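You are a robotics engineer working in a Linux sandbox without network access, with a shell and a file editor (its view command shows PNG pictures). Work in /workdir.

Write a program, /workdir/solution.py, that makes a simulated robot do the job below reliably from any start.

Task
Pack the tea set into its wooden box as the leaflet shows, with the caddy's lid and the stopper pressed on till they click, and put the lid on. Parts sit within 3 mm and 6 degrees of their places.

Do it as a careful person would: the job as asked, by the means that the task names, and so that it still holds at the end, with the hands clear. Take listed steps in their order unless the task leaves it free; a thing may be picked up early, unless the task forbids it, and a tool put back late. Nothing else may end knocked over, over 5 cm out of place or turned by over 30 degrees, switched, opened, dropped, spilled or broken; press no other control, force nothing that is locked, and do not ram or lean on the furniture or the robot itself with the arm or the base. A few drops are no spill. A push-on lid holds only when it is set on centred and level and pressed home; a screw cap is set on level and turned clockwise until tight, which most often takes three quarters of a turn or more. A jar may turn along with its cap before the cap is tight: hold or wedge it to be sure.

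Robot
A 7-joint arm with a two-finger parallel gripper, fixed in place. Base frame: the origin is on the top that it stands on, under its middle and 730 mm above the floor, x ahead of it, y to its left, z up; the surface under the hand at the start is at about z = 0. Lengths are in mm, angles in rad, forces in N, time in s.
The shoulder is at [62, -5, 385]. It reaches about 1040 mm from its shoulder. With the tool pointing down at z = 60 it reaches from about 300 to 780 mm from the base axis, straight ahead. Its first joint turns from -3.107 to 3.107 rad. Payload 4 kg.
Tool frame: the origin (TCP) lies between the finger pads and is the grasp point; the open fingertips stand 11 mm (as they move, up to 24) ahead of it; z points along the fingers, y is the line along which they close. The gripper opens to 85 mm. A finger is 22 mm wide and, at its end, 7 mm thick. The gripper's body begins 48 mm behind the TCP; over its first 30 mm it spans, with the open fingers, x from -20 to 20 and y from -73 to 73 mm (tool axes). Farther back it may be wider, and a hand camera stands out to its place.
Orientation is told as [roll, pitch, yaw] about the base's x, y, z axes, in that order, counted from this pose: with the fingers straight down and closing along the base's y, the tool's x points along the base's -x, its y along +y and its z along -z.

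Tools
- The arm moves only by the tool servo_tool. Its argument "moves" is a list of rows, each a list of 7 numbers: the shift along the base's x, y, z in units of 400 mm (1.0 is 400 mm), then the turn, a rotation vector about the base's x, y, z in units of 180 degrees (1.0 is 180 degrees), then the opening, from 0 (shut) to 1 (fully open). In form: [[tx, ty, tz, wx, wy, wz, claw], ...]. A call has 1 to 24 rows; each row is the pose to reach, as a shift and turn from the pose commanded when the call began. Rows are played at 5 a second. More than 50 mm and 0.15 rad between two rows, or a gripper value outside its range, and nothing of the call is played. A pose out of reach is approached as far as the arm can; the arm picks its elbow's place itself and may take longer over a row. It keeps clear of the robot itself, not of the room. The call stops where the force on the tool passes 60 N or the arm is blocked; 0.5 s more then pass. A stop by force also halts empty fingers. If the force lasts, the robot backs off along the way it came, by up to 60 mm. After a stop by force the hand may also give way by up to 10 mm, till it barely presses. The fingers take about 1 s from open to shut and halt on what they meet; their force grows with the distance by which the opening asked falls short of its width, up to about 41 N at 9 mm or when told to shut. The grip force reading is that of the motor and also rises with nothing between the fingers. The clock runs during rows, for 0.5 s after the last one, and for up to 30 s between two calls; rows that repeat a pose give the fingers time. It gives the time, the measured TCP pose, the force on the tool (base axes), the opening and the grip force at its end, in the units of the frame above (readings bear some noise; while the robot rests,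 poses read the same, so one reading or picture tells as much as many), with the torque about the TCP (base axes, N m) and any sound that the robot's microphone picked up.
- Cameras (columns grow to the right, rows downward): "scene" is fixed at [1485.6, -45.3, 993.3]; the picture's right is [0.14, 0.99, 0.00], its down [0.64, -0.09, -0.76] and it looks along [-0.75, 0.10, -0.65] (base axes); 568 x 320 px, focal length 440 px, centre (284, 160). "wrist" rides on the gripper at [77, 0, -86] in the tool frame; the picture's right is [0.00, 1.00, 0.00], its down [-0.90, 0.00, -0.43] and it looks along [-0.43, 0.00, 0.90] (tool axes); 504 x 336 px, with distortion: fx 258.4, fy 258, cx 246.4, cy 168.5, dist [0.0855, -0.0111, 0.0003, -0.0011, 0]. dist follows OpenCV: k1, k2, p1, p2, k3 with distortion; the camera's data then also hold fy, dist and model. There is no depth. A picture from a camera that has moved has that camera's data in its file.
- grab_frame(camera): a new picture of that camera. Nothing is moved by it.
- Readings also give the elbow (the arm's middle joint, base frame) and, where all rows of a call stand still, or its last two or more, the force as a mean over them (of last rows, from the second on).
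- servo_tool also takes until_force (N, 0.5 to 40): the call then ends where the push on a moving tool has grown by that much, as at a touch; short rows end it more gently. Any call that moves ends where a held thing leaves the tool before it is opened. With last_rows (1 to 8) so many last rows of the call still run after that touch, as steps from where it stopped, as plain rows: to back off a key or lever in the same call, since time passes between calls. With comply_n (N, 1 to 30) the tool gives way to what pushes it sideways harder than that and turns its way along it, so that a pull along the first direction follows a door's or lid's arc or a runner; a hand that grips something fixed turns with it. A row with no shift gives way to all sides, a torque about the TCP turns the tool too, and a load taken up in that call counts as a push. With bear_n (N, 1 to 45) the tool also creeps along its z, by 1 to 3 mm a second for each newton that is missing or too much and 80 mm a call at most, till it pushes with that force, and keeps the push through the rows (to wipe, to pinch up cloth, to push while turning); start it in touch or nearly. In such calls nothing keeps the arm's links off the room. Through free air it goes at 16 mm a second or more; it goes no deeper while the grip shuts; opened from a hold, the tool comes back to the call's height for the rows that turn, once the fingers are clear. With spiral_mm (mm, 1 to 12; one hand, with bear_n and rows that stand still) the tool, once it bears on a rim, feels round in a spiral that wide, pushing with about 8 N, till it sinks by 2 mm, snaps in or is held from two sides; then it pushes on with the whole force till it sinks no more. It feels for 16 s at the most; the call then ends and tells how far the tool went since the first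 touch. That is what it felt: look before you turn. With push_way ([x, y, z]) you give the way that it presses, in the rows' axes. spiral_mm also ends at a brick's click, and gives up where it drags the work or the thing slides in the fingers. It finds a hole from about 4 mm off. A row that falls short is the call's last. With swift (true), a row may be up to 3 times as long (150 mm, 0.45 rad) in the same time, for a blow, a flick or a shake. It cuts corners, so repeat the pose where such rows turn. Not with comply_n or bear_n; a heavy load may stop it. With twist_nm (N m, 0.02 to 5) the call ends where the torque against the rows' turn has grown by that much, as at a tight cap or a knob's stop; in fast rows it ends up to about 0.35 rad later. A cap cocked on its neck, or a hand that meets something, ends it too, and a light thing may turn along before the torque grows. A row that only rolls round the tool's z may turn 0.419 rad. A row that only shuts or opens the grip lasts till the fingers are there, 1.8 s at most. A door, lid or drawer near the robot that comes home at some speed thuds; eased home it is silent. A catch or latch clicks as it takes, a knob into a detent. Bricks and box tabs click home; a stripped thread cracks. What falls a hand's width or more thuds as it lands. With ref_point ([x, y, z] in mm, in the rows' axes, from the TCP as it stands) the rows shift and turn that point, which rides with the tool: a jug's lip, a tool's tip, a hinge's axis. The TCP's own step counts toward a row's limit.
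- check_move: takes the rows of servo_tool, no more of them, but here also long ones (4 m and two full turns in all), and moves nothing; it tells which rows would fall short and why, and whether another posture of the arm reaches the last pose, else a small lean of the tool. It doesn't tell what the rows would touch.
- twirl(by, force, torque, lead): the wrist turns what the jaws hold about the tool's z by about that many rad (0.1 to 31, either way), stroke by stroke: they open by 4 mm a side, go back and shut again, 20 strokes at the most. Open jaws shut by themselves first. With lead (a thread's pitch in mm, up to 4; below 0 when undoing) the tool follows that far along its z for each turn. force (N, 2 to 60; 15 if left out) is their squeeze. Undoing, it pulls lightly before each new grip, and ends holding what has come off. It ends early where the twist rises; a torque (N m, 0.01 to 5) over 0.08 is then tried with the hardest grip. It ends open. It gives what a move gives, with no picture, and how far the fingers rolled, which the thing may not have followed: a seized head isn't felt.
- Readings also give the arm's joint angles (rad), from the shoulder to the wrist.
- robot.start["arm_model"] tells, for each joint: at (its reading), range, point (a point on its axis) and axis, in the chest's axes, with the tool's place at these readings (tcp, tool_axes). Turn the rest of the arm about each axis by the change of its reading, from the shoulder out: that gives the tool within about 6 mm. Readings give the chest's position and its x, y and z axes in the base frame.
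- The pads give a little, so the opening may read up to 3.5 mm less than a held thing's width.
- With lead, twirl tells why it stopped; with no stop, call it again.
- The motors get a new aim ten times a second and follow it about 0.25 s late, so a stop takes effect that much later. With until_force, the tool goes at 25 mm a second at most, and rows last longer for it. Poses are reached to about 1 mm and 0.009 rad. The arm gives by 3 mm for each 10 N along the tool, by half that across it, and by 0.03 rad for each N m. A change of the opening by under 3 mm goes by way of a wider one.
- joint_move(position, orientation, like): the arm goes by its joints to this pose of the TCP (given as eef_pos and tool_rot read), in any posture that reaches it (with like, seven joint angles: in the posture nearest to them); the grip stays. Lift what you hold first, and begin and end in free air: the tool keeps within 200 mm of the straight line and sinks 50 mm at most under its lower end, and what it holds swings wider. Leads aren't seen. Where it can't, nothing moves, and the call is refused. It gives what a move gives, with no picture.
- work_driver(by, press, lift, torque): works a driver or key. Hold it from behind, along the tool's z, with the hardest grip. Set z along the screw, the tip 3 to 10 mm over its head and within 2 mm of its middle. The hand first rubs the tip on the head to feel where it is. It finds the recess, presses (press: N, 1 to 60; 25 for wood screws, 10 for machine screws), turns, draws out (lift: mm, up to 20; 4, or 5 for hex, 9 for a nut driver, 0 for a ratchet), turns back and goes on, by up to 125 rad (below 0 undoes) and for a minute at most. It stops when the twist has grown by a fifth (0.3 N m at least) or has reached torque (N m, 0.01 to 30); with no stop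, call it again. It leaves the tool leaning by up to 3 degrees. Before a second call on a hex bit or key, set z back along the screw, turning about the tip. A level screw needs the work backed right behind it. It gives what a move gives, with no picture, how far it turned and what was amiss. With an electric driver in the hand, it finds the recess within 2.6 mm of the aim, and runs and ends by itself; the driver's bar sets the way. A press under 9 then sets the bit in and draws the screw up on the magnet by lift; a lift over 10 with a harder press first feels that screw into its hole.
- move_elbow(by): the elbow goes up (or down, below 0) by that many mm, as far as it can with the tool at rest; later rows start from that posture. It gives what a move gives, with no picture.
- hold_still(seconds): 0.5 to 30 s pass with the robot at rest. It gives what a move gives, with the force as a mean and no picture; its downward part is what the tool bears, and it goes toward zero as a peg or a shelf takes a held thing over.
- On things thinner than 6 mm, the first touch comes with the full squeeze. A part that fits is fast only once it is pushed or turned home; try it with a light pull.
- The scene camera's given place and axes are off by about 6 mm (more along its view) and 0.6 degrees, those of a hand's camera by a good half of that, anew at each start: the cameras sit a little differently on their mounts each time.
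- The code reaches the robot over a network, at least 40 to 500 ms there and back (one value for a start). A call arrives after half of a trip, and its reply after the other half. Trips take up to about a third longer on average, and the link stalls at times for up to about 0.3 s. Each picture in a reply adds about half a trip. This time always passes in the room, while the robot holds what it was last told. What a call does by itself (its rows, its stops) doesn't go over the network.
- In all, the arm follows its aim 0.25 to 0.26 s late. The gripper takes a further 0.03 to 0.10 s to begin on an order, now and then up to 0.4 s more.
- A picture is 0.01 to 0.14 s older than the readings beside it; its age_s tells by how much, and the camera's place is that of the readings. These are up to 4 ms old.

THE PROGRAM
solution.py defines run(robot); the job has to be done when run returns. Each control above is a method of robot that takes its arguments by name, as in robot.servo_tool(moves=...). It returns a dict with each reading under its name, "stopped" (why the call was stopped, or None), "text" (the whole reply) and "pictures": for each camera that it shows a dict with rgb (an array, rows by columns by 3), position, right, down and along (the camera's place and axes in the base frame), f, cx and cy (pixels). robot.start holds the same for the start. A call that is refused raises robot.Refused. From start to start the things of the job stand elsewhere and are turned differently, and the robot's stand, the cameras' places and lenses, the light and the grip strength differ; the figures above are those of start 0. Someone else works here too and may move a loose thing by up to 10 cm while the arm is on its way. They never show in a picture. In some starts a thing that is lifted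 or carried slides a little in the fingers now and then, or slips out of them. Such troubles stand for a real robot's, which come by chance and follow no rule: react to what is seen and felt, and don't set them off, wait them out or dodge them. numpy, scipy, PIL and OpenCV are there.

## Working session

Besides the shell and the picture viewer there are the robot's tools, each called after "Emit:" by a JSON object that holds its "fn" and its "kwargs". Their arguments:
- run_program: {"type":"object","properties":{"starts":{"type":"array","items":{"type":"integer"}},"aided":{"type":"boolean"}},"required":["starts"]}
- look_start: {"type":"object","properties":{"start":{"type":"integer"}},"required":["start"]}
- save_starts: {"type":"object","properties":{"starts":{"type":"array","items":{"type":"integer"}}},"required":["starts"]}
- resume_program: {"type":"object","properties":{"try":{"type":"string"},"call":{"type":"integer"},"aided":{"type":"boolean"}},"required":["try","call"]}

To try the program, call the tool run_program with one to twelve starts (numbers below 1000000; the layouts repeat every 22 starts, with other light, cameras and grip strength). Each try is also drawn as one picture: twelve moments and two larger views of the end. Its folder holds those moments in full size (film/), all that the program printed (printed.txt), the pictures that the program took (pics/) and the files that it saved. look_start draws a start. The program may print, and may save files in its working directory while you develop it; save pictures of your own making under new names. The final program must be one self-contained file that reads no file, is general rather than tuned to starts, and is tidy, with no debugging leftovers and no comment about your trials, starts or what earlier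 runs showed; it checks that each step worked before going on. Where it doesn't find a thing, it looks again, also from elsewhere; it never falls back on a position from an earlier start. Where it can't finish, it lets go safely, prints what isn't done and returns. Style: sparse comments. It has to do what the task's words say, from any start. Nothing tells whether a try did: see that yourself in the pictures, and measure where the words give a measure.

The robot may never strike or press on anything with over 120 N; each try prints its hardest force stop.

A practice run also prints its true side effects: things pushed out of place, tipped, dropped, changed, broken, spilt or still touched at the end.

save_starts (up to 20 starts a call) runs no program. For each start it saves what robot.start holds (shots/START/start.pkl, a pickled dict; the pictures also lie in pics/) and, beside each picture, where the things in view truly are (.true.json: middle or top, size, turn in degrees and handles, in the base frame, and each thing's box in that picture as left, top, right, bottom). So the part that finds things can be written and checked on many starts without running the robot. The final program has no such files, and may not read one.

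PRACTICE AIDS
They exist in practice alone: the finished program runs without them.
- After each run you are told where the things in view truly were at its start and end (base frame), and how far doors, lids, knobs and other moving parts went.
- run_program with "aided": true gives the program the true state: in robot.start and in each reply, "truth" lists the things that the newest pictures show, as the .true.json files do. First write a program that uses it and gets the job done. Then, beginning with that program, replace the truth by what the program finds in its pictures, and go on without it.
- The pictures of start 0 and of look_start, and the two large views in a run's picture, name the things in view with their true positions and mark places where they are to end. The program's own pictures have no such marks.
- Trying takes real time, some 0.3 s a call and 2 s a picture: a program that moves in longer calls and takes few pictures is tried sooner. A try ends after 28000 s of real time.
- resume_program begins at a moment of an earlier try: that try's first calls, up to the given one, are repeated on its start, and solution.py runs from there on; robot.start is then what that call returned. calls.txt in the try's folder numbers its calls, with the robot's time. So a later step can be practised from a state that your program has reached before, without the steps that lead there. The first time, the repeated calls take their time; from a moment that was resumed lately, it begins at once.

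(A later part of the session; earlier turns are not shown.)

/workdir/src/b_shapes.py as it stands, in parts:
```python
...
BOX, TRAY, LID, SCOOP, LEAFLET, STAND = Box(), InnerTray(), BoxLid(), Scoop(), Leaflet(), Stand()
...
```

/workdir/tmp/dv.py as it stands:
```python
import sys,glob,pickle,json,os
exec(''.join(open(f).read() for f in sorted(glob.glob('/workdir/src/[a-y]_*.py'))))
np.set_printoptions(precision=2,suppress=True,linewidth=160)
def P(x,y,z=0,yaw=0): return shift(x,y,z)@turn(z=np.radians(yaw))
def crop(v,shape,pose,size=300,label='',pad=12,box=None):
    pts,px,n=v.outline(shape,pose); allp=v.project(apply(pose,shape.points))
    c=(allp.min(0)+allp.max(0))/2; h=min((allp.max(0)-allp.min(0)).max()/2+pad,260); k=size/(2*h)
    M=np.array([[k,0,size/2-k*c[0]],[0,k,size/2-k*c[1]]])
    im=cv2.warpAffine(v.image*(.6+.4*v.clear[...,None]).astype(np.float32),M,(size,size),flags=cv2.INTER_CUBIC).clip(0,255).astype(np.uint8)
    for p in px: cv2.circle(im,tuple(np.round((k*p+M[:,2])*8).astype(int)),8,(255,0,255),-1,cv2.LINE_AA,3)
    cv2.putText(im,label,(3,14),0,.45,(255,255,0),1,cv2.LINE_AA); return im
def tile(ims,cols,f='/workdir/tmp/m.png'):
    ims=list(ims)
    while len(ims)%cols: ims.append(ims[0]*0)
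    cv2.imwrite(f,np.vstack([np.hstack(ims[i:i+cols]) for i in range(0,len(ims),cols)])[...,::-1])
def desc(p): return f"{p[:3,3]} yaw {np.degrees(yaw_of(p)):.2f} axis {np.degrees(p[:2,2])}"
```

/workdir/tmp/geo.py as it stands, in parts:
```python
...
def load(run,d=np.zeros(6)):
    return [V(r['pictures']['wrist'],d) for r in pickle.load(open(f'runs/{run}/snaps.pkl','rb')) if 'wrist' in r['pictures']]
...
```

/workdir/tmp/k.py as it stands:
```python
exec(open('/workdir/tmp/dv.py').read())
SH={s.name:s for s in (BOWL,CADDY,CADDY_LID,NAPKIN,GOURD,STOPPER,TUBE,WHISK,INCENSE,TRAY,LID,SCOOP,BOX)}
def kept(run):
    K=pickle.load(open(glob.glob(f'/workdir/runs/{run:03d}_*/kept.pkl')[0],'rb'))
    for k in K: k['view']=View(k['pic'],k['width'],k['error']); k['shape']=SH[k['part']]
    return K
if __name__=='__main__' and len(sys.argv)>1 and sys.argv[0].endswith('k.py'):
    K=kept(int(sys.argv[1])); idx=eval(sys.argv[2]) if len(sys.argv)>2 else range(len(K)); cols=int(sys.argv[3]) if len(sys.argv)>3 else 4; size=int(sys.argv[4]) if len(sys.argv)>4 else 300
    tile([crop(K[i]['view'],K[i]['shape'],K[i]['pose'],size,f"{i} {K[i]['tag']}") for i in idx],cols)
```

Emit:
{"fn": "run_program", "kwargs": {"starts": [2,5,7,8], "aided": true}}

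```text
start 2: the program ran to its end; ended at 128 s after 90 calls; force stops 0; side effects: cb scoop is still touched; picture: runs/015_start2/film.png
truly, at the start (base frame, mm): wooden tea set box middle [350.0, 149.0, 67.0], turned 138.0 degrees; black lacquer caddy middle [475.0, 232.0, 21.0], turned -83.0 degrees; blue and white napkin tube middle [880.0, -22.0, 26.0], turned 62.0 degrees; pale inner tray middle [266.0, 505.0, 17.0], turned 132.0 degrees; green sweets gourd middle [530.0, 289.0, 32.0], turned 38.0 degrees; brown whisk tube middle [714.0, 93.0, 33.0], turned 44.0 degrees; travel tea bowl middle [663.0, -87.0, 35.0], turned 171.0 degrees; small bamboo whisk middle [658.0, 64.0, 47.0], turned -18.0 degrees; bamboo tea scoop middle [539.0, -91.0, 17.0], turned 135.0 degrees; wooden box lid middle [125.0, 380.0, 21.0], turned 132.0 degrees; yellow incense case middle [604.0, 13.0, 13.0], turned -48.0 degrees; black caddy lid middle [537.0, -16.0, 14.0], turned -53.0 degrees; straw stopper middle [450.0, -21.0, 17.0], turned -171.0 degrees; red utensil tray middle [631.0, 2.0, 7.0], turned 135.0 degrees
truly, at the end (base frame, mm): wooden tea set box middle [282.0, 134.0, 67.0], turned 139.0 degrees; black lacquer caddy middle [475.0, 232.0, 21.0], turned -83.0 degrees; blue and white napkin tube middle [880.0, -22.0, 26.0], turned 62.0 degrees; pale inner tray middle [353.0, 143.0, 147.0], turned 138.0 degrees; green sweets gourd middle [530.0, 289.0, 32.0], turned 38.0 degrees; brown whisk tube middle [714.0, 93.0, 33.0], turned 44.0 degrees; travel tea bowl middle [663.0, -87.0, 35.0], turned 171.0 degrees; small bamboo whisk middle [658.0, 64.0, 47.0], turned -18.0 degrees; bamboo tea scoop middle [322.0, 120.0, 151.0],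 turned 138.0 degrees; wooden box lid middle [125.0, 380.0, 21.0], turned 132.0 degrees; yellow incense case middle [604.0, 13.0, 13.0], turned -48.0 degrees; black caddy lid middle [537.0, -16.0, 14.0], turned -53.0 degrees; straw stopper middle [450.0, -21.0, 17.0], turned -171.0 degrees; tea set leaflet middle [335.0, -212.0, 133.0], turned 142.0 degrees; red utensil tray middle [631.0, 2.0, 7.0], turned 135.0 degrees; red lid tray middle [191.0, 438.0, 7.0], turned 132.0 degrees
ilt 0 [23.0, 49.0] est [267.06 505.76  36.24] 0.0
[76] watch inner tray [-0.11  0.04  0.04] 0.86 11.9
      truth [351.0, 148.0, 171.0] tilt 0 [159.0, 184.0] est [350.86 148.27 171.63] 0.2
[78] watch inner tray [-0.06  0.04  0.05] 0.86 11.9
      truth [351.0, 149.0, 155.0] tilt 0 [142.0, 168.0] est [350.9  149.24 154.99] 0.2
[84] touch True [ 0.84 -0.45 34.47 -0.01  0.13 -0.29] [-0.7  0.   0.3] [0.01, -0.08, 0.04] False
[85] touch True [ 0.84 -0.55 34.47  0.06  0.22 -0.29] [-0.4 -0.1 -0.2] [-0.04, -0.04, 0.0] False
[102] spiral [ 3.74 -5.55 32.17  0.23  0.07 -0.38] [-0.27 -0.01  6.92] None
[102] watch inner tray [ 0.09  0.18 -2.55] 0.86 11.9
      truth [354.0, 144.0, 147.0] tilt 0 [134.0, 159.0] est [354.33 144.   144.11] 0.2
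      truth [353.0, 143.0, 147.0] tilt 0 [134.0, 159.0] est [349.35 147.76 116.13] 0.4
[108] placed [-1.65 -1.88  4.1  -0.4  -0.09 -0.5 ] 0.59
[108] grip scoop 4.25 [537.77 -89.77  33.4 ] [-45.   -42.09   5.  ]
[112] seen [540.01 -90.65  12.05] 0.91
[115] seen [540.15 -90.57  12.16] 0.85
[118] shut 8.2 23.7 [ 0.11 -0.23  0.01]
[118] gripped [ 0.14  0.43  0.01 -0.   -0.    0.03] 0.92
[120] watch scoop [0. 0. 0.] 0.92 8.2
      truth [539.0, -90.0, 17.0] tilt 0 [12.0, 21.0] est [540.29 -90.14  16.67] 0.0
[120] lifted 8.2 [-0.2 -0.7 -0.6]
[120] watch scoop [-0.01  0.04 -0.12] 0.88 8.2
      truth [539.0, -90.0, 37.0] tilt 0 [32.0, 41.0] est [539.75 -89.96  36.48] 0.0
[125] watch scoop [ 0.19 -0.04 -0.16] 0.88 8.2
      truth [322.0, 120.0, 164.0] tilt 0 [159.0, 169.0] est [322.67 120.11 163.88] 0.1
[125] base inner tray [-1.05 -0.59  0.05 -0.   -0.   -0.22] 0.28
Traceback (most recent call last):
  File "solution.py", line 1147, in run
    p.run()
    ~~~~~^^
  File "solution.py", line 1100, in run
    self.place(step, end)
    ~~~~~~~~~~^^^^^^^^^^^
  File "solution.py", line 1054, in place
    raise Trouble("touched in the box")
<run_path>.Trouble: touched in the box
time_s: 128.2
eef_pos: [320.8, 121.3, 167.4]
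tool_rot: [0.004, 0.089, 2.409]
contact_force: [-0.2, -0.3, 0.4]
moment: [0.01, 0.02, -0.02]
gripper_width: 8.2
finger_force: 23.5
joint angles: [0.792, 0.421, 0.344, 2.381, -0.166, 0.337, -1.056]
elbow: [184.3, 120.6, 770.5]
joints allow a turn about the tool's z of: [3.142, -5.585]
chest position: [0.2, -0.0, 384.7]
chest axes: [[1.0, 0.0, 0.0], [0.0, 1.0, 0.0], [0.0, 0.0, 1.0]]
stopped in row 1: the force on the tool changed by as much as was asked; the commanded pose now lies on the row's line, as far along as the tool got

start 5: the program ran to its end; ended at 169 s after 139 calls; force stops 0; side effects: none; picture: runs/015_start5/film.png
truly, at the start (base frame, mm): wooden tea set box middle [452.0, 109.0, 67.0], turned 142.0 degrees; black lacquer caddy middle [648.0, -80.0, 25.0], turned 135.0 degrees; blue and white napkin tube middle [648.0, 120.0, 26.0], turned -137.0 degrees; pale inner tray middle [330.0, 438.0, 17.0], turned 137.0 degrees; green sweets gourd middle [580.0, 227.0, 32.0], turned -52.0 degrees; brown whisk tube middle [690.0, 179.0, 29.0], turned 12.0 degrees; travel tea bowl middle [726.0, -136.0, 35.0], turned 135.0 degrees; small bamboo whisk middle [834.0, -181.0, 43.0], turned -155.0 degrees; bamboo tea scoop middle [610.0, -162.0, 17.0], turned 135.0 degrees; wooden box lid middle [203.0, 300.0, 21.0], turned 137.0 degrees; yellow incense case middle [673.0, 8.0, 13.0], turned 135.0 degrees; black caddy lid middle [583.0, -45.0, 14.0], turned 149.0 degrees; straw stopper middle [871.0, 45.0, 13.0], turned -98.0 degrees; red lid tray middle [262.0, 365.0, 7.0], turned 137.0 degrees; tea set leaflet middle [370.0, -223.0, 133.0], turned 139.0 degrees; red utensil tray middle [701.0, -69.0, 7.0], turned 135.0 degrees
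truly, at the end (base frame, mm): wooden tea set box middle [452.0, 109.0, 67.0], turned 142.0 degrees; black lacquer caddy middle [648.0, -80.0, 25.0], turned 135.0 degrees; blue and white napkin tube middle [648.0, 120.0, 26.0], turned -137.0 degrees; pale inner tray middle [452.0, 110.0, 113.0], turned 142.0 degrees; green sweets gourd middle [580.0, 227.0, 32.0], turned -52.0 degrees; brown whisk tube middle [690.0, 179.0, 29.0], turned 12.0 degrees; travel tea bowl middle [726.0, -136.0, 35.0], turned 135.0 degrees; small bamboo whisk middle [834.0, -181.0, 43.0], turned -155.0 degrees; bamboo tea scoop middle [428.0, 81.0, 116.0], turned 142.0 degrees; wooden box lid middle [202.0, 300.0, 21.0], turned 137.0 degrees; yellow incense case middle [476.0, 142.0, 113.0], turned 162.0 degrees; black caddy lid middle [583.0, -45.0, 14.0], turned 149.0 degrees; red lid tray middle [262.0, 365.0, 7.0], turned 137.0 degrees; blue staff t-shirt middle [-147.0, 408.0, 10.0], its own corners (two of the hem, then the upper outer ends) [[-227.0, 265.0, 9.0], [-292.0, 331.0, 8.0], [-257.0, 439.0, 10.0], [-115.0, 298.0, 10.0]], the middle of its top edge [-276.0, 278.0, 2.0], 28% lying open
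 -0.18 -0.01 -0.   -0.    0.15] 0.78
[144] watch incense case [-0.12  0.28 -0.09] 0.82 39.4
      truth [475.0, 142.0, 123.0] tilt 0 [115.0, 132.0] est [475.23 141.82 122.96] 0.1
[150] touch True [ 0.87  0.77  1.9   0.12  0.18 -0.15] [-0.2 -0.5  0.4] [0.01, 0.0, -0.03] False
[151] touch True [ 0.57  0.67  1.9   0.12  0.18 -0.15] [0.1 0.6 1.5] [-0.01, 0.02, 0.04] False
[151] watch incense case [-0.19  0.07 -0.02] 0.9 39.4
      truth [476.0, 142.0, 114.0] tilt 0 [105.0, 122.0] est [477.01 141.37 113.42] 0.2
      truth [476.0, 142.0, 113.0] tilt 0 [104.0, 121.0] est [476.9  141.66 111.61] 0.2
[155] placed [ 0.52  0.69  0.06 -0.13 -0.16  0.  ] 0.82
[155] grip box lid 9.85 [203.   300.    42.43] [47.   52.67  0.  ]
[159] seen [203.09 299.07   3.94] 0.84
[160] seen [202.92 298.98   3.86] 0.88
[165] shut 27.9 37.9 [0.07 0.14 0.49]
[165] gripped [-0.22 -0.17  0.08 -0.01 -0.    0.04] 0.88
[166] watch box lid [0. 0. 0.] 0.81 27.9
      truth [203.0, 300.0, 21.0] tilt 0 [4.0, 37.0] est [202.7  298.82  20.44] 0.0
[166] lifted 27.9 [-0.7 -0.2 -1.6]
[166] watch box lid [ 0.02 -0.05 -0.03] 0.78 27.9
      truth [202.0, 301.0, 41.0] tilt 0 [24.0, 58.0] est [202.37 300.17  40.48] 0.1
Traceback (most recent call last):
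  File "solution.py", line 1147, in run
    p.run()
    ~~~~~^^
  File "solution.py", line 1100, in run
    self.place(step, end)
    ~~~~~~~~~~^^^^^^^^^^^
  File "solution.py", line 1045, in place
    self.travel(within_reach(raised(hand_at(goal), max(Box.RIM + 25 - goal[2, 3], 40))))
    ~~~~~~~~~~~^^^^^^^^^^^^^^^^^^^^^^^^^^^^^^^^^^^^^^^^^^^^^^^^^^^^^^^^^^^^^^^^^^^^^^^^^
  File "solution.py", line 928, in travel
    return self.arm.follow(path)
           ~~~~~~~~~~~~~~~^^^^^^
  File "solution.py", line 664, in follow
    raise Trouble(f"a move was cut short ({self.reading['stopped'] or 'out of reach'})")
<run_path>.Trouble: a move was cut short (stopped in row 7: the held thing left the tool; the commanded pose is now the measured one)
time_s: 169.2
eef_pos: [220.8, 294.1, 203.5]
tool_rot: [-0.007, 0.004, -2.3]
contact_force: [-0.6, -0.1, -0.4]
moment: [-0.03, -0.06, 0.05]
gripper_width: 0.0
finger_force: 20.6
joint angles: [0.726, 0.431, -0.436, 2.152, 0.302, 0.611, -0.532]
elbow: [196.8, 110.0, 765.5]
joints allow a turn about the tool's z of: [4.189, -4.538]
chest position: [0.1, 0.0, 384.8]
chest axes: [[1.0, -0.0001, 0.0], [0.0001, 1.0, 0.0], [0.0, 0.0, 1.0]]
stopped in row 7: the held thing left the tool; the commanded pose is now the measured one

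start 7: the program ran to its end; ended at 297 s after 162 calls; force stops 0; side effects: none; picture: runs/015_start7/film.png
truly, at the start (base frame, mm): wooden tea set box middle [401.0, 119.0, 67.0], turned 134.0 degrees; black lacquer caddy middle [833.0, -145.0, 21.0], turned -114.0 degrees; blue and white napkin tube middle [596.0, 197.0, 26.0], turned 71.0 degrees; pale inner tray middle [296.0, 463.0, 17.0], turned 131.0 degrees; green sweets gourd middle [769.0, 52.0, 36.0], turned 5.0 degrees; brown whisk tube middle [646.0, 92.0, 33.0], turned -156.0 degrees; travel tea bowl middle [691.0, -101.0, 35.0], turned 135.0 degrees; small bamboo whisk middle [486.0, 373.0, 43.0], turned 94.0 degrees; bamboo tea scoop middle [575.0, -126.0, 17.0], turned 135.0 degrees; wooden box lid middle [155.0, 339.0, 21.0], turned 131.0 degrees; yellow incense case middle [543.0, 163.0, 9.0], turned 158.0 degrees; black caddy lid middle [564.0, 5.0, 14.0], turned 135.0 degrees; straw stopper middle [510.0, 273.0, 13.0], turned -45.0 degrees; red lid tray middle [221.0, 397.0, 7.0], turned 131.0 degrees
truly, at the end (base frame, mm): wooden tea set box middle [399.0, 119.0, 67.0], turned 132.0 degrees; black lacquer caddy middle [833.0, -145.0, 21.0], turned -114.0 degrees; blue and white napkin tube middle [596.0, 197.0, 26.0], turned 71.0 degrees; green sweets gourd middle [769.0, 52.0, 36.0], turned 5.0 degrees; brown whisk tube middle [646.0, 92.0, 33.0], turned -156.0 degrees; travel tea bowl middle [691.0, -101.0, 35.0], turned 135.0 degrees; small bamboo whisk middle [486.0, 373.0, 43.0], turned 94.0 degrees; wooden box lid middle [397.0, 119.0, 145.0], turned 132.0 degrees; black caddy lid middle [564.0, 5.0, 14.0], turned 135.0 degrees; straw stopper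 middle [510.0, 273.0, 13.0], turned -45.0 degrees; red utensil tray middle [666.0, -34.0, 7.0], turned 135.0 degrees; red lid tray middle [221.0, 397.0, 7.0], turned 131.0 degrees; tea set leaflet middle [400.0, -278.0, 133.0], turned 133.0 degrees
truly, parts that move: red gift box inner wall turns from 90 (shut) to 0 (open) degrees: 0 at the start, 0 to 0 on the way, 0 at the end
[543.0, 163.0, 9.0] tilt 0 [0.0, 17.0] est [543.55 163.06   8.29] 0.0
[193] lifted 39.2 [ 0.8 -0.4  0.5]
[193] watch incense case [ 0.19  0.04 -0.3 ] 0.95 39.2
      truth [543.0, 164.0, 29.0] tilt 0 [21.0, 38.0] est [544.07 163.86  29.09] 0.0
[203] watch incense case [-0.16  0.14  0.3 ] 0.85 39.2
      truth [430.0, 147.0, 168.0] tilt 0 [160.0, 177.0] est [431.11 148.13 168.15] 0.3
[203] base inner tray [ 0.24  2.65  0.07  0.   -0.   -0.35] 0.73
[207] watch incense case [ 0.27  0.32 -0.52] 0.95 39.2
      truth [429.0, 148.0, 124.0] tilt 0 [115.0, 132.0] est [430.36 149.18 123.55] 0.3
[212] touch True [-0.49  0.16  5.36 -0.21  0.02 -0.05] [-0.1  0.4  0.1] [0.0, -0.02, -0.01] False
[213] touch True [ 0.01  0.36  5.16 -0.21  0.02 -0.05] [0.3 0.4 0.5] [0.03, 0.01, -0.01] False
[230] spiral [ 4.61 -3.34  1.96  0.69 -0.46  0.5 ] [0.08 0.12 7.46] None
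[230] watch incense case [ 0.49  0.29 -1.46] 0.92 39.2
      truth [434.0, 145.0, 115.0] tilt 6 [104.0, 126.0] est [435.13 146.11 113.65] 0.9
      truth [434.0, 146.0, 113.0] tilt 0 [104.0, 121.0] est [435.31 147.08 114.8 ] 0.0
[237] placed [ 4.97 -2.13  3.32  0.01  0.02 -0.  ] 0.92
[237] grip box lid 9.89 [155.   339.    42.43] [41. 44.  0.]
[242] seen [155.79 338.79   3.87] 0.78
[247] seen [155.9  338.82   3.76] 0.79
[251] shut 27.9 22.7 [-0.07  0.17  0.4 ]
[251] gripped [ 0.77  0.11  0.04 -0.    0.    0.16] 0.75
[254] watch box lid [0. 0. 0.] 0.73 27.9
      truth [155.0, 338.0, 21.0] tilt 0 [4.0, 37.0] est [156.67 338.93  20.3 ] 0.0
[254] lifted 27.9 [-0.3 -0.1 -2.2]
[254] watch box lid [ 0.07 -0.08  0.16] 0.75 27.9
      truth [156.0, 339.0, 40.0] tilt 0 [24.0, 57.0] est [157.13 339.27  40.1 ] 0.0
[259] watch box lid [ 0.11 -0.19  0.1 ] 0.79 27.9
      truth [400.0, 120.0, 184.0] tilt 0 [167.0, 201.0] est [401.4  120.65 184.1 ] 0.3
[263] watch box lid [-0.39 -0.13  0.21] 0.71 27.9
      truth [400.0, 119.0, 158.0] tilt 0 [141.0, 175.0] est [401.97 119.32 157.73] 0.3
[270] touch True [-0.26  0.11  4.74 -0.03  0.02  0.1 ] [-0.1  0.4 -1. ] [0.01, 0.01, 0.01] False
[272] touch True [-0.66  0.01  4.04 -0.03  0.02  0.1 ] [-0.9 -0.3 -1.7] [0.06, -0.01, -0.04] False
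[290] spiral [-3.06 -0.79 -2.56 -0.2  -0.21 -1.22] [ 1.45 -0.54  6.16] None
[290] watch box lid [-0.13 -0.92 -1.19] 0.46 27.9
      truth [397.0, 119.0, 144.0] tilt 0 [128.0, 161.0] est [397.95 118.86 142.89] 0.3
      truth [397.0, 119.0, 145.0] tilt 0 [128.0, 161.0] est [397.63 118.81 144.1 ] 0.1
[296] placed [-3.72 -1.34 -1.39 -0.09 -0.06 -2.52] 0.77

start 8: the program ran to its end; ended at 238 s after 149 calls; force stops 0; side effects: none; picture: runs/015_start8/film.png
truly, at the start (base frame, mm): wooden tea set box middle [332.0, 181.0, 67.0], turned 133.0 degrees; black lacquer caddy middle [648.0, 185.0, 25.0], turned -7.0 degrees; blue and white napkin tube middle [762.0, 84.0, 30.0], turned 173.0 degrees; pale inner tray middle [241.0, 535.0, 17.0], turned 135.0 degrees; green sweets gourd middle [437.0, 339.0, 32.0], turned -130.0 degrees; brown whisk tube middle [632.0, -25.0, 33.0], turned 3.0 degrees; travel tea bowl middle [791.0, -91.0, 31.0], turned -17.0 degrees; small bamboo whisk middle [529.0, 329.0, 43.0], turned -17.0 degrees; bamboo tea scoop middle [504.0, -55.0, 17.0], turned 135.0 degrees; wooden box lid middle [109.0, 402.0, 21.0], turned 135.0 degrees; yellow incense case middle [582.0, 105.0, 13.0], turned 75.0 degrees; black caddy lid middle [547.0, 21.0, 14.0], turned 111.0 degrees; straw stopper middle [460.0, 422.0, 13.0], turned 155.0 degrees; red utensil tray middle [595.0, 37.0, 7.0], turned 135.0 degrees; tea set leaflet middle [331.0, -201.0, 133.0], turned 135.0 degrees
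truly, at the end (base frame, mm): wooden tea set box middle [332.0, 181.0, 67.0], turned 133.0 degrees; black lacquer caddy middle [648.0, 185.0, 25.0], turned -7.0 degrees; blue and white napkin tube middle [762.0, 84.0, 30.0], turned 173.0 degrees; green sweets gourd middle [437.0, 339.0, 32.0], turned -130.0 degrees; brown whisk tube middle [632.0, -25.0, 33.0], turned 3.0 degrees; travel tea bowl middle [791.0, -91.0, 31.0], turned -17.0 degrees; small bamboo whisk middle [529.0, 329.0, 43.0], turned -17.0 degrees; wooden box lid middle [332.0, 181.0, 145.0], turned 133.0 degrees; black caddy lid middle [547.0, 21.0, 14.0], turned 111.0 degrees; straw stopper middle [460.0, 422.0, 13.0], turned 155.0 degrees; red utensil tray middle [595.0, 37.0, 7.0], turned 135.0 degrees; red lid tray middle [171.0, 464.0, 7.0], turned 135.0 degrees; tea set leaflet middle [331.0, -201.0, 133.0], turned 135.0 degrees
9.6 36.3 [-0.02 -0.06  0.15]
[169] gripped [ 0.02  0.21 -0.11  0.   -0.    0.  ] 0.95
[172] watch incense case [0. 0. 0.] 0.97 39.6
      truth [582.0, 106.0, 13.0] tilt 0 [4.0, 21.0] est [582.15 105.37  12.13] 0.0
[172] lifted 39.6 [ 0.2  0.3 -0.9]
[172] watch incense case [-0.28  0.19  0.4 ] 0.85 39.6
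      truth [582.0, 105.0, 33.0] tilt 0 [24.0, 41.0] est [581.82 105.27  32.24] 0.0
[177] watch incense case [-0.15  0.17  0.05] 0.95 39.6
      truth [360.0, 207.0, 168.0] tilt 0 [160.0, 177.0] est [359.64 206.97 167.97] 0.4
[177] base inner tray [-0.53 -0.36  0.14  0.   -0.01  0.13] 0.87
[181] watch incense case [ 0.05  0.17 -0.22] 0.97 39.6
      truth [358.0, 207.0, 122.0] tilt 0 [114.0, 131.0] est [358.63 206.64 121.99] 0.3
[190] touch True [ 0.2  -0.18  1.68  0.21  0.04  0.11] [ 0.2 -0.8  0.8] [-0.03, 0.01, -0.04] False
[191] touch True [ 0.5  -0.08  1.68  0.21  0.04  0.11] [-0.4  0.2  1.4] [0.0, 0.0, 0.02] False
[191] watch incense case [-0.08  0.03 -0.09] 0.94 39.6
      truth [360.0, 208.0, 114.0] tilt 0 [105.0, 122.0] est [360.44 207.68 113.23] 0.3
      truth [360.0, 208.0, 113.0] tilt 0 [104.0, 121.0] est [360.63 207.51 111.64] 0.2
[197] placed [ 0.8   0.02  0.23  0.15 -0.05 -0.  ] 0.88
[197] grip box lid 9.95 [109.   402.    42.43] [45.   43.14  0.  ]
[202] seen [109.34 401.33   3.92] 0.86
[204] seen [109.28 401.34   3.94] 0.79
[209] shut 28.0 38.5 [-0.12 -0.01  0.57]
[209] gripped [-0.76  0.61  0.15 -0.   -0.    0.3 ] 0.92
[212] watch box lid [0. 0. 0.] 0.92 28.0
      truth [109.0, 402.0, 21.0] tilt 0 [4.0, 37.0] est [108.53 401.96  20.59] 0.0
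[212] lifted 28.0 [ 1.5  0.3 -2.6]
[212] watch box lid [-0.74  0.11  0.19] 0.83 28.0
      truth [109.0, 402.0, 41.0] tilt 0 [24.0, 57.0] est [108.57 401.96  40.67] 0.1
[217] watch box lid [-0.73  0.15  0.13] 0.84 28.0
      truth [332.0, 181.0, 186.0] tilt 0 [169.0, 203.0] est [331.59 180.93 186.35] 0.3
[221] watch box lid [-0.08  0.12  0.09] 0.85 28.0
      truth [332.0, 182.0, 159.0] tilt 0 [142.0, 176.0] est [332.5  181.5  159.06] 0.2
[230] touch True [-0.34  0.15 -1.31  0.05 -0.28  0.18] [-0.4 -0.9  0.7] [0.18, 0.2, 0.03] False
[231] touch True [-0.24 -0.35 -1.41  0.01 -0.24  0.18] [-0.9  0.6 -1.6] [0.01, -0.05, 0.0] False
[231] watch box lid [-0.04 -0.12 -0.31] 0.82 28.0
      truth [332.0, 181.0, 145.0] tilt 0 [128.0, 161.0] est [331.94 180.62 144.18] 0.2
      truth [332.0, 181.0, 145.0] tilt 0 [128.0, 161.0] est [332.14 180.72 144.9 ] 0.1
[237] placed [ 0.25 -0.2  -0.67 -0.12 -0.05  0.08] 0.91
```

```bash
cd /workdir; for s in 2 5 7 8; do echo == $s; grep -E "touch|spiral|HEARD|placed|TROUBLE|lifted|base|calib" runs/015_start$s/printed.txt | cut -c1-130 | head -24; done; tail -4 runs/015_start5/calls.txt; grep -A1 placed runs/015_start8/printed.txt | head -0; grep -B1 "placed" runs/015_start8/printed.txt | grep truth
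```

```text
== 2
[57] calibrated [-2.31 -0.59  2.36] [-0.43 -0.01  0.13] 1.0
[71] lifted 11.9 [ 0.  -0.2 -0.8]
[84] touch True [ 0.84 -0.45 34.47 -0.01  0.13 -0.29] [-0.7  0.   0.3] [0.01, -0.08, 0.04] False
[85] touch True [ 0.84 -0.55 34.47  0.06  0.22 -0.29] [-0.4 -0.1 -0.2] [-0.04, -0.04, 0.0] False
[102] spiral [ 3.74 -5.55 32.17  0.23  0.07 -0.38] [-0.27 -0.01  6.92] None
[108] placed [-1.65 -1.88  4.1  -0.4  -0.09 -0.5 ] 0.59
[120] lifted 8.2 [-0.2 -0.7 -0.6]
[125] base inner tray [-1.05 -0.59  0.05 -0.   -0.   -0.22] 0.28
    raise Trouble("touched in the box")
<run_path>.Trouble: touched in the box
== 5
[57] calibrated [ 2.85 -3.01  5.21] [-0.15 -0.19 -0.13] 0.99
[71] lifted 12.2 [-0.4 -0.1 -0.6]
[86] touch True [-0.47  0.59  0.45  0.2   0.01 -0.38] [ 0.7 -0.8 -0.7] [0.08, 0.05, 0.01] False
[88] touch True [-0.47  0.89  0.45  0.35  0.11 -0.26] [ 0.1  0.9 -0.2] [-0.18, -0.09, 0.03] False
[92] placed [-0.49  1.21  0.69 -0.23  0.02 -0.14] 0.93
[103] lifted 8.1 [0.4 0.7 0.9]
[107] base inner tray [-0.15 -0.21  0.13  0.   -0.01 -0.1 ] 0.87
[114] touch True [-0.13  0.25  1.05  0.37 -0.12  0.03] [-0.7 -1.1  1. ] [-0.03, -0.03, 0.0] False
[116] touch True [-0.03  0.25  0.95  0.33 -0.17  0.03] [0.2 0.5 1. ] [0.01, 0.01, -0.01] False
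[120] placed [0.6  0.84 1.58 0.22 0.14 0.31] 0.87
[137] lifted 39.4 [-0.9 -0.7  0.2]
[141] base inner tray [ 0.35 -0.18 -0.01 -0.   -0.    0.15] 0.78
[150] touch True [ 0.87  0.77  1.9   0.12  0.18 -0.15] [-0.2 -0.5  0.4] [0.01, 0.0, -0.03] False
[151] touch True [ 0.57  0.67  1.9   0.12  0.18 -0.15] [0.1 0.6 1.5] [-0.01, 0.02, 0.04] False
[155] placed [ 0.52  0.69  0.06 -0.13 -0.16  0.  ] 0.82
[166] lifted 27.9 [-0.7 -0.2 -1.6]
== 7
[70] calibrated [-1.81 -1.11 -0.19] [-0.01  0.25 -0.02] 1.0
[87] lifted 12.0 [ 0.2  0.  -0.5]
[108] touch True [ 0.33 -0.84  0.46 -0.09 -0.17 -0.03] [-0.2 -0.7 -0.4] [0.16, -0.03, -0.06] False
[109] touch True [ 0.33 -0.54  0.46 -0.09 -0.17 -0.03] [-1.5  0.8  0.5] [-0.13, -0.08, 0.04] False
[115] placed [ 0.44 -0.51  0.52  0.14 -0.09 -0.13] 0.99
[130] lifted 7.9 [0.8 0.  0.3]
[136] base inner tray [-0.02  0.12  0.18  0.01 -0.02 -0.2 ] 0.82
[147] touch True [0.7  0.47 6.07 0.34 0.07 0.22] [-0.4  0.4  0.3] [-0.03, -0.03, -0.04] False
[149] touch True [ 0.6  -0.23  3.27  0.02  0.08 -0.2 ] [-0.6  0.7  0. ] [0.02, -0.03, 0.0] False
[166] spiral [ 0.8   6.17 -1.73 -0.3   0.41 -0.53] [-0.63 -0.89  7.83] None
[172] placed [-0.22  5.38  4.34  0.21  0.22 -0.92] 0.77
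[193] lifted 39.2 [ 0.8 -0.4  0.5]
[203] base inner tray [ 0.24  2.65  0.07  0.   -0.   -0.35] 0.73
[212] touch True [-0.49  0.16  5.36 -0.21  0.02 -0.05] [-0.1  0.4  0.1] [0.0, -0.02, -0.01] False
[213] touch True [ 0.01  0.36  5.16 -0.21  0.02 -0.05] [0.3 0.4 0.5] [0.03, 0.01, -0.01] False
[230] spiral [ 4.61 -3.34  1.96  0.69 -0.46  0.5 ] [0.08 0.12 7.46] None
[237] placed [ 4.97 -2.13  3.32  0.01  0.02 -0.  ] 0.92
[254] lifted 27.9 [-0.3 -0.1 -2.2]
[270] touch True [-0.26  0.11  4.74 -0.03  0.02  0.1 ] [-0.1  0.4 -1. ] [0.01, 0.01, 0.01] False
[272] touch True [-0.66  0.01  4.04 -0.03  0.02  0.1 ] [-0.9 -0.3 -1.7] [0.06, -0.01, -0.04] False
[290] spiral [-3.06 -0.79 -2.56 -0.2  -0.21 -1.22] [ 1.45 -0.54  6.16] None
[296] placed [-3.72 -1.34 -1.39 -0.09 -0.06 -2.52] 0.77
== 8
[72] calibrated [ 0.56 -1.73 12.98] [-0.06  0.39  0.3 ] 1.0
[92] lifted 12.0 [-1.   0.6 -1.5]
[108] touch True [ 0.03 -0.07  0.26  0.09  0.07 -0.01] [ 0.5 -0.9 -0.7] [0.16, 0.04, -0.01] False
[110] touch True [ 0.23  0.53 -0.04 -0.12  0.11 -0.09] [ 0.3 -0.3  0.4] [0.01, 0.01, 0.02] False
[116] placed [-0.08  0.37  0.25 -0.18  0.03 -0.2 ] 0.91
[131] lifted 8.3 [-0.2 -0.6  1.2]
[136] base inner tray [ 0.05 -0.    0.01  0.   -0.   -0.03] 0.88
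[144] touch True [ 0.02 -0.55  1.98  0.11 -0.12 -0.2 ] [-0.3  0.4  1.4] [0.0, -0.04, 0.01] False
[146] touch True [ 0.02 -0.35  1.98  0.11 -0.12 -0.2 ] [-0.4  0.   0.3] [0.01, -0.04, -0.02] False
[151] placed [ 0.33 -0.04  2.63 -0.21 -0.23  0.18] 0.83
[172] lifted 39.6 [ 0.2  0.3 -0.9]
[177] base inner tray [-0.53 -0.36  0.14  0.   -0.01  0.13] 0.87
[190] touch True [ 0.2  -0.18  1.68  0.21  0.04  0.11] [ 0.2 -0.8  0.8] [-0.03, 0.01, -0.04] False
[191] touch True [ 0.5  -0.08  1.68  0.21  0.04  0.11] [-0.4  0.2  1.4] [0.0, 0.0, 0.02] False
[197] placed [ 0.8   0.02  0.23  0.15 -0.05 -0.  ] 0.88
[212] lifted 28.0 [ 1.5  0.3 -2.6]
[230] touch True [-0.34  0.15 -1.31  0.05 -0.28  0.18] [-0.4 -0.9  0.7] [0.18, 0.2, 0.03] False
[231] touch True [-0.24 -0.35 -1.41  0.01 -0.24  0.18] [-0.9  0.6 -1.6] [0.01, -0.05, 0.0] False
[237] placed [ 0.25 -0.2  -0.67 -0.12 -0.05  0.08] 0.91
136 166.5 s servo_tool
137 166.6 s grab_frame
138 167.2 s check_move
139 169.2 s servo_tool
      truth [332.0, 182.0, 113.0] tilt 0 [100.0, 125.0] est [331.83 181.29 112.32] 0.2
      truth [303.0, 156.0, 116.0] tilt 0 [111.0, 120.0] est [304.35 155.35 116.88] 0.3
      truth [360.0, 208.0, 113.0] tilt 0 [104.0, 121.0] est [360.63 207.51 111.64] 0.2
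      truth [332.0, 181.0, 145.0] tilt 0 [128.0, 161.0] est [332.14 180.72 144.9 ] 0.1
```

View /workdir/runs/015_start2/film.png

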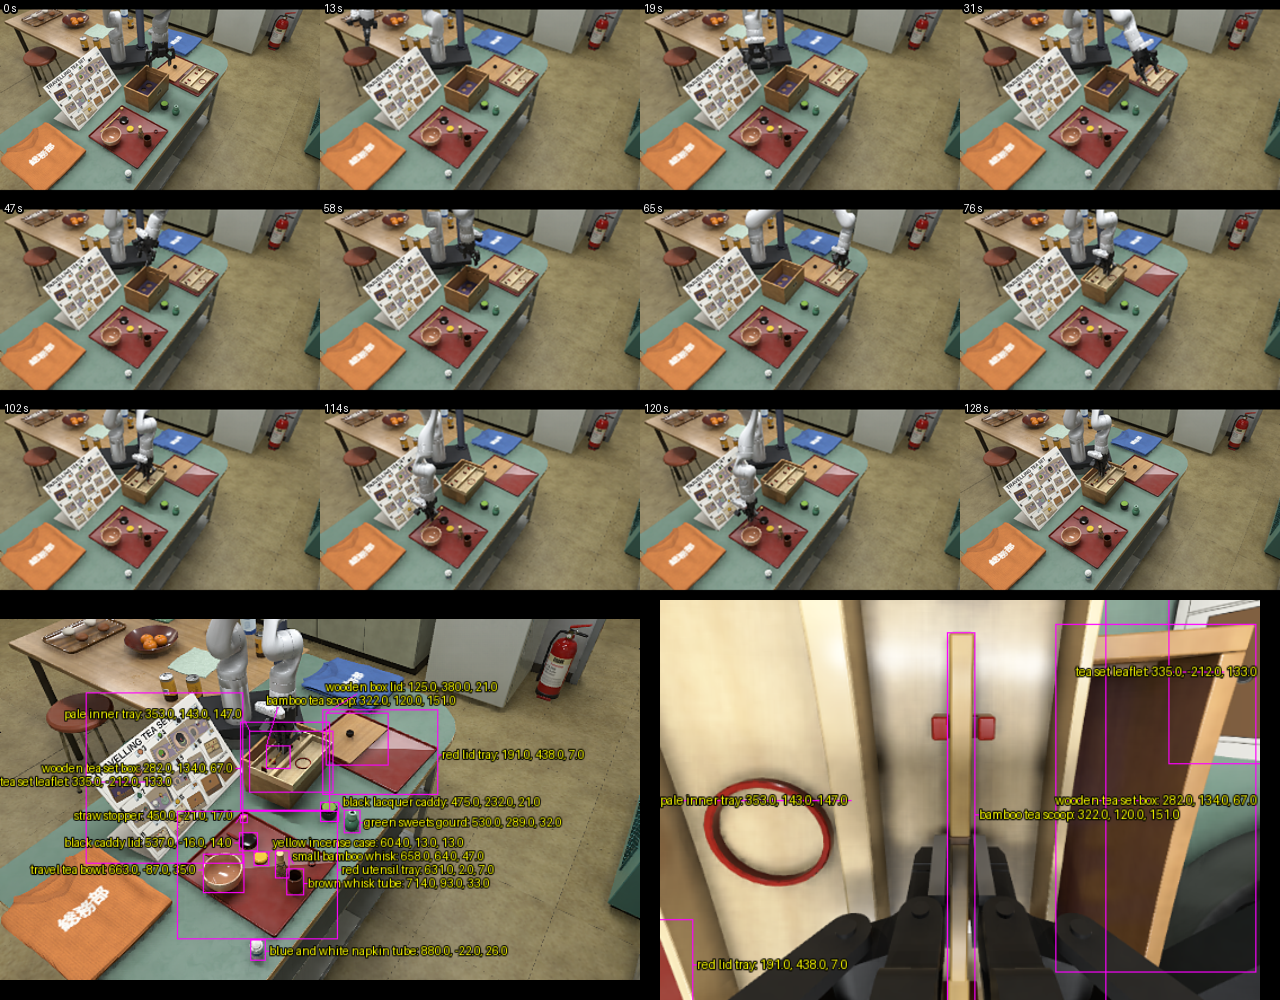

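```bash
cd /workdir
cat > tmp/a7.py <<'E'
exec(open('/workdir/tmp/k.py').read().split("if __name__")[0])
K=pickle.load(open('/workdir/runs/015_start7/kept.pkl','rb'))
tile([k['pic']['rgb'] for k in K if k['tag'] in('survey','calibration')][:12],4)
E
python3 tmp/a7.py
```

```text
(no output)
```

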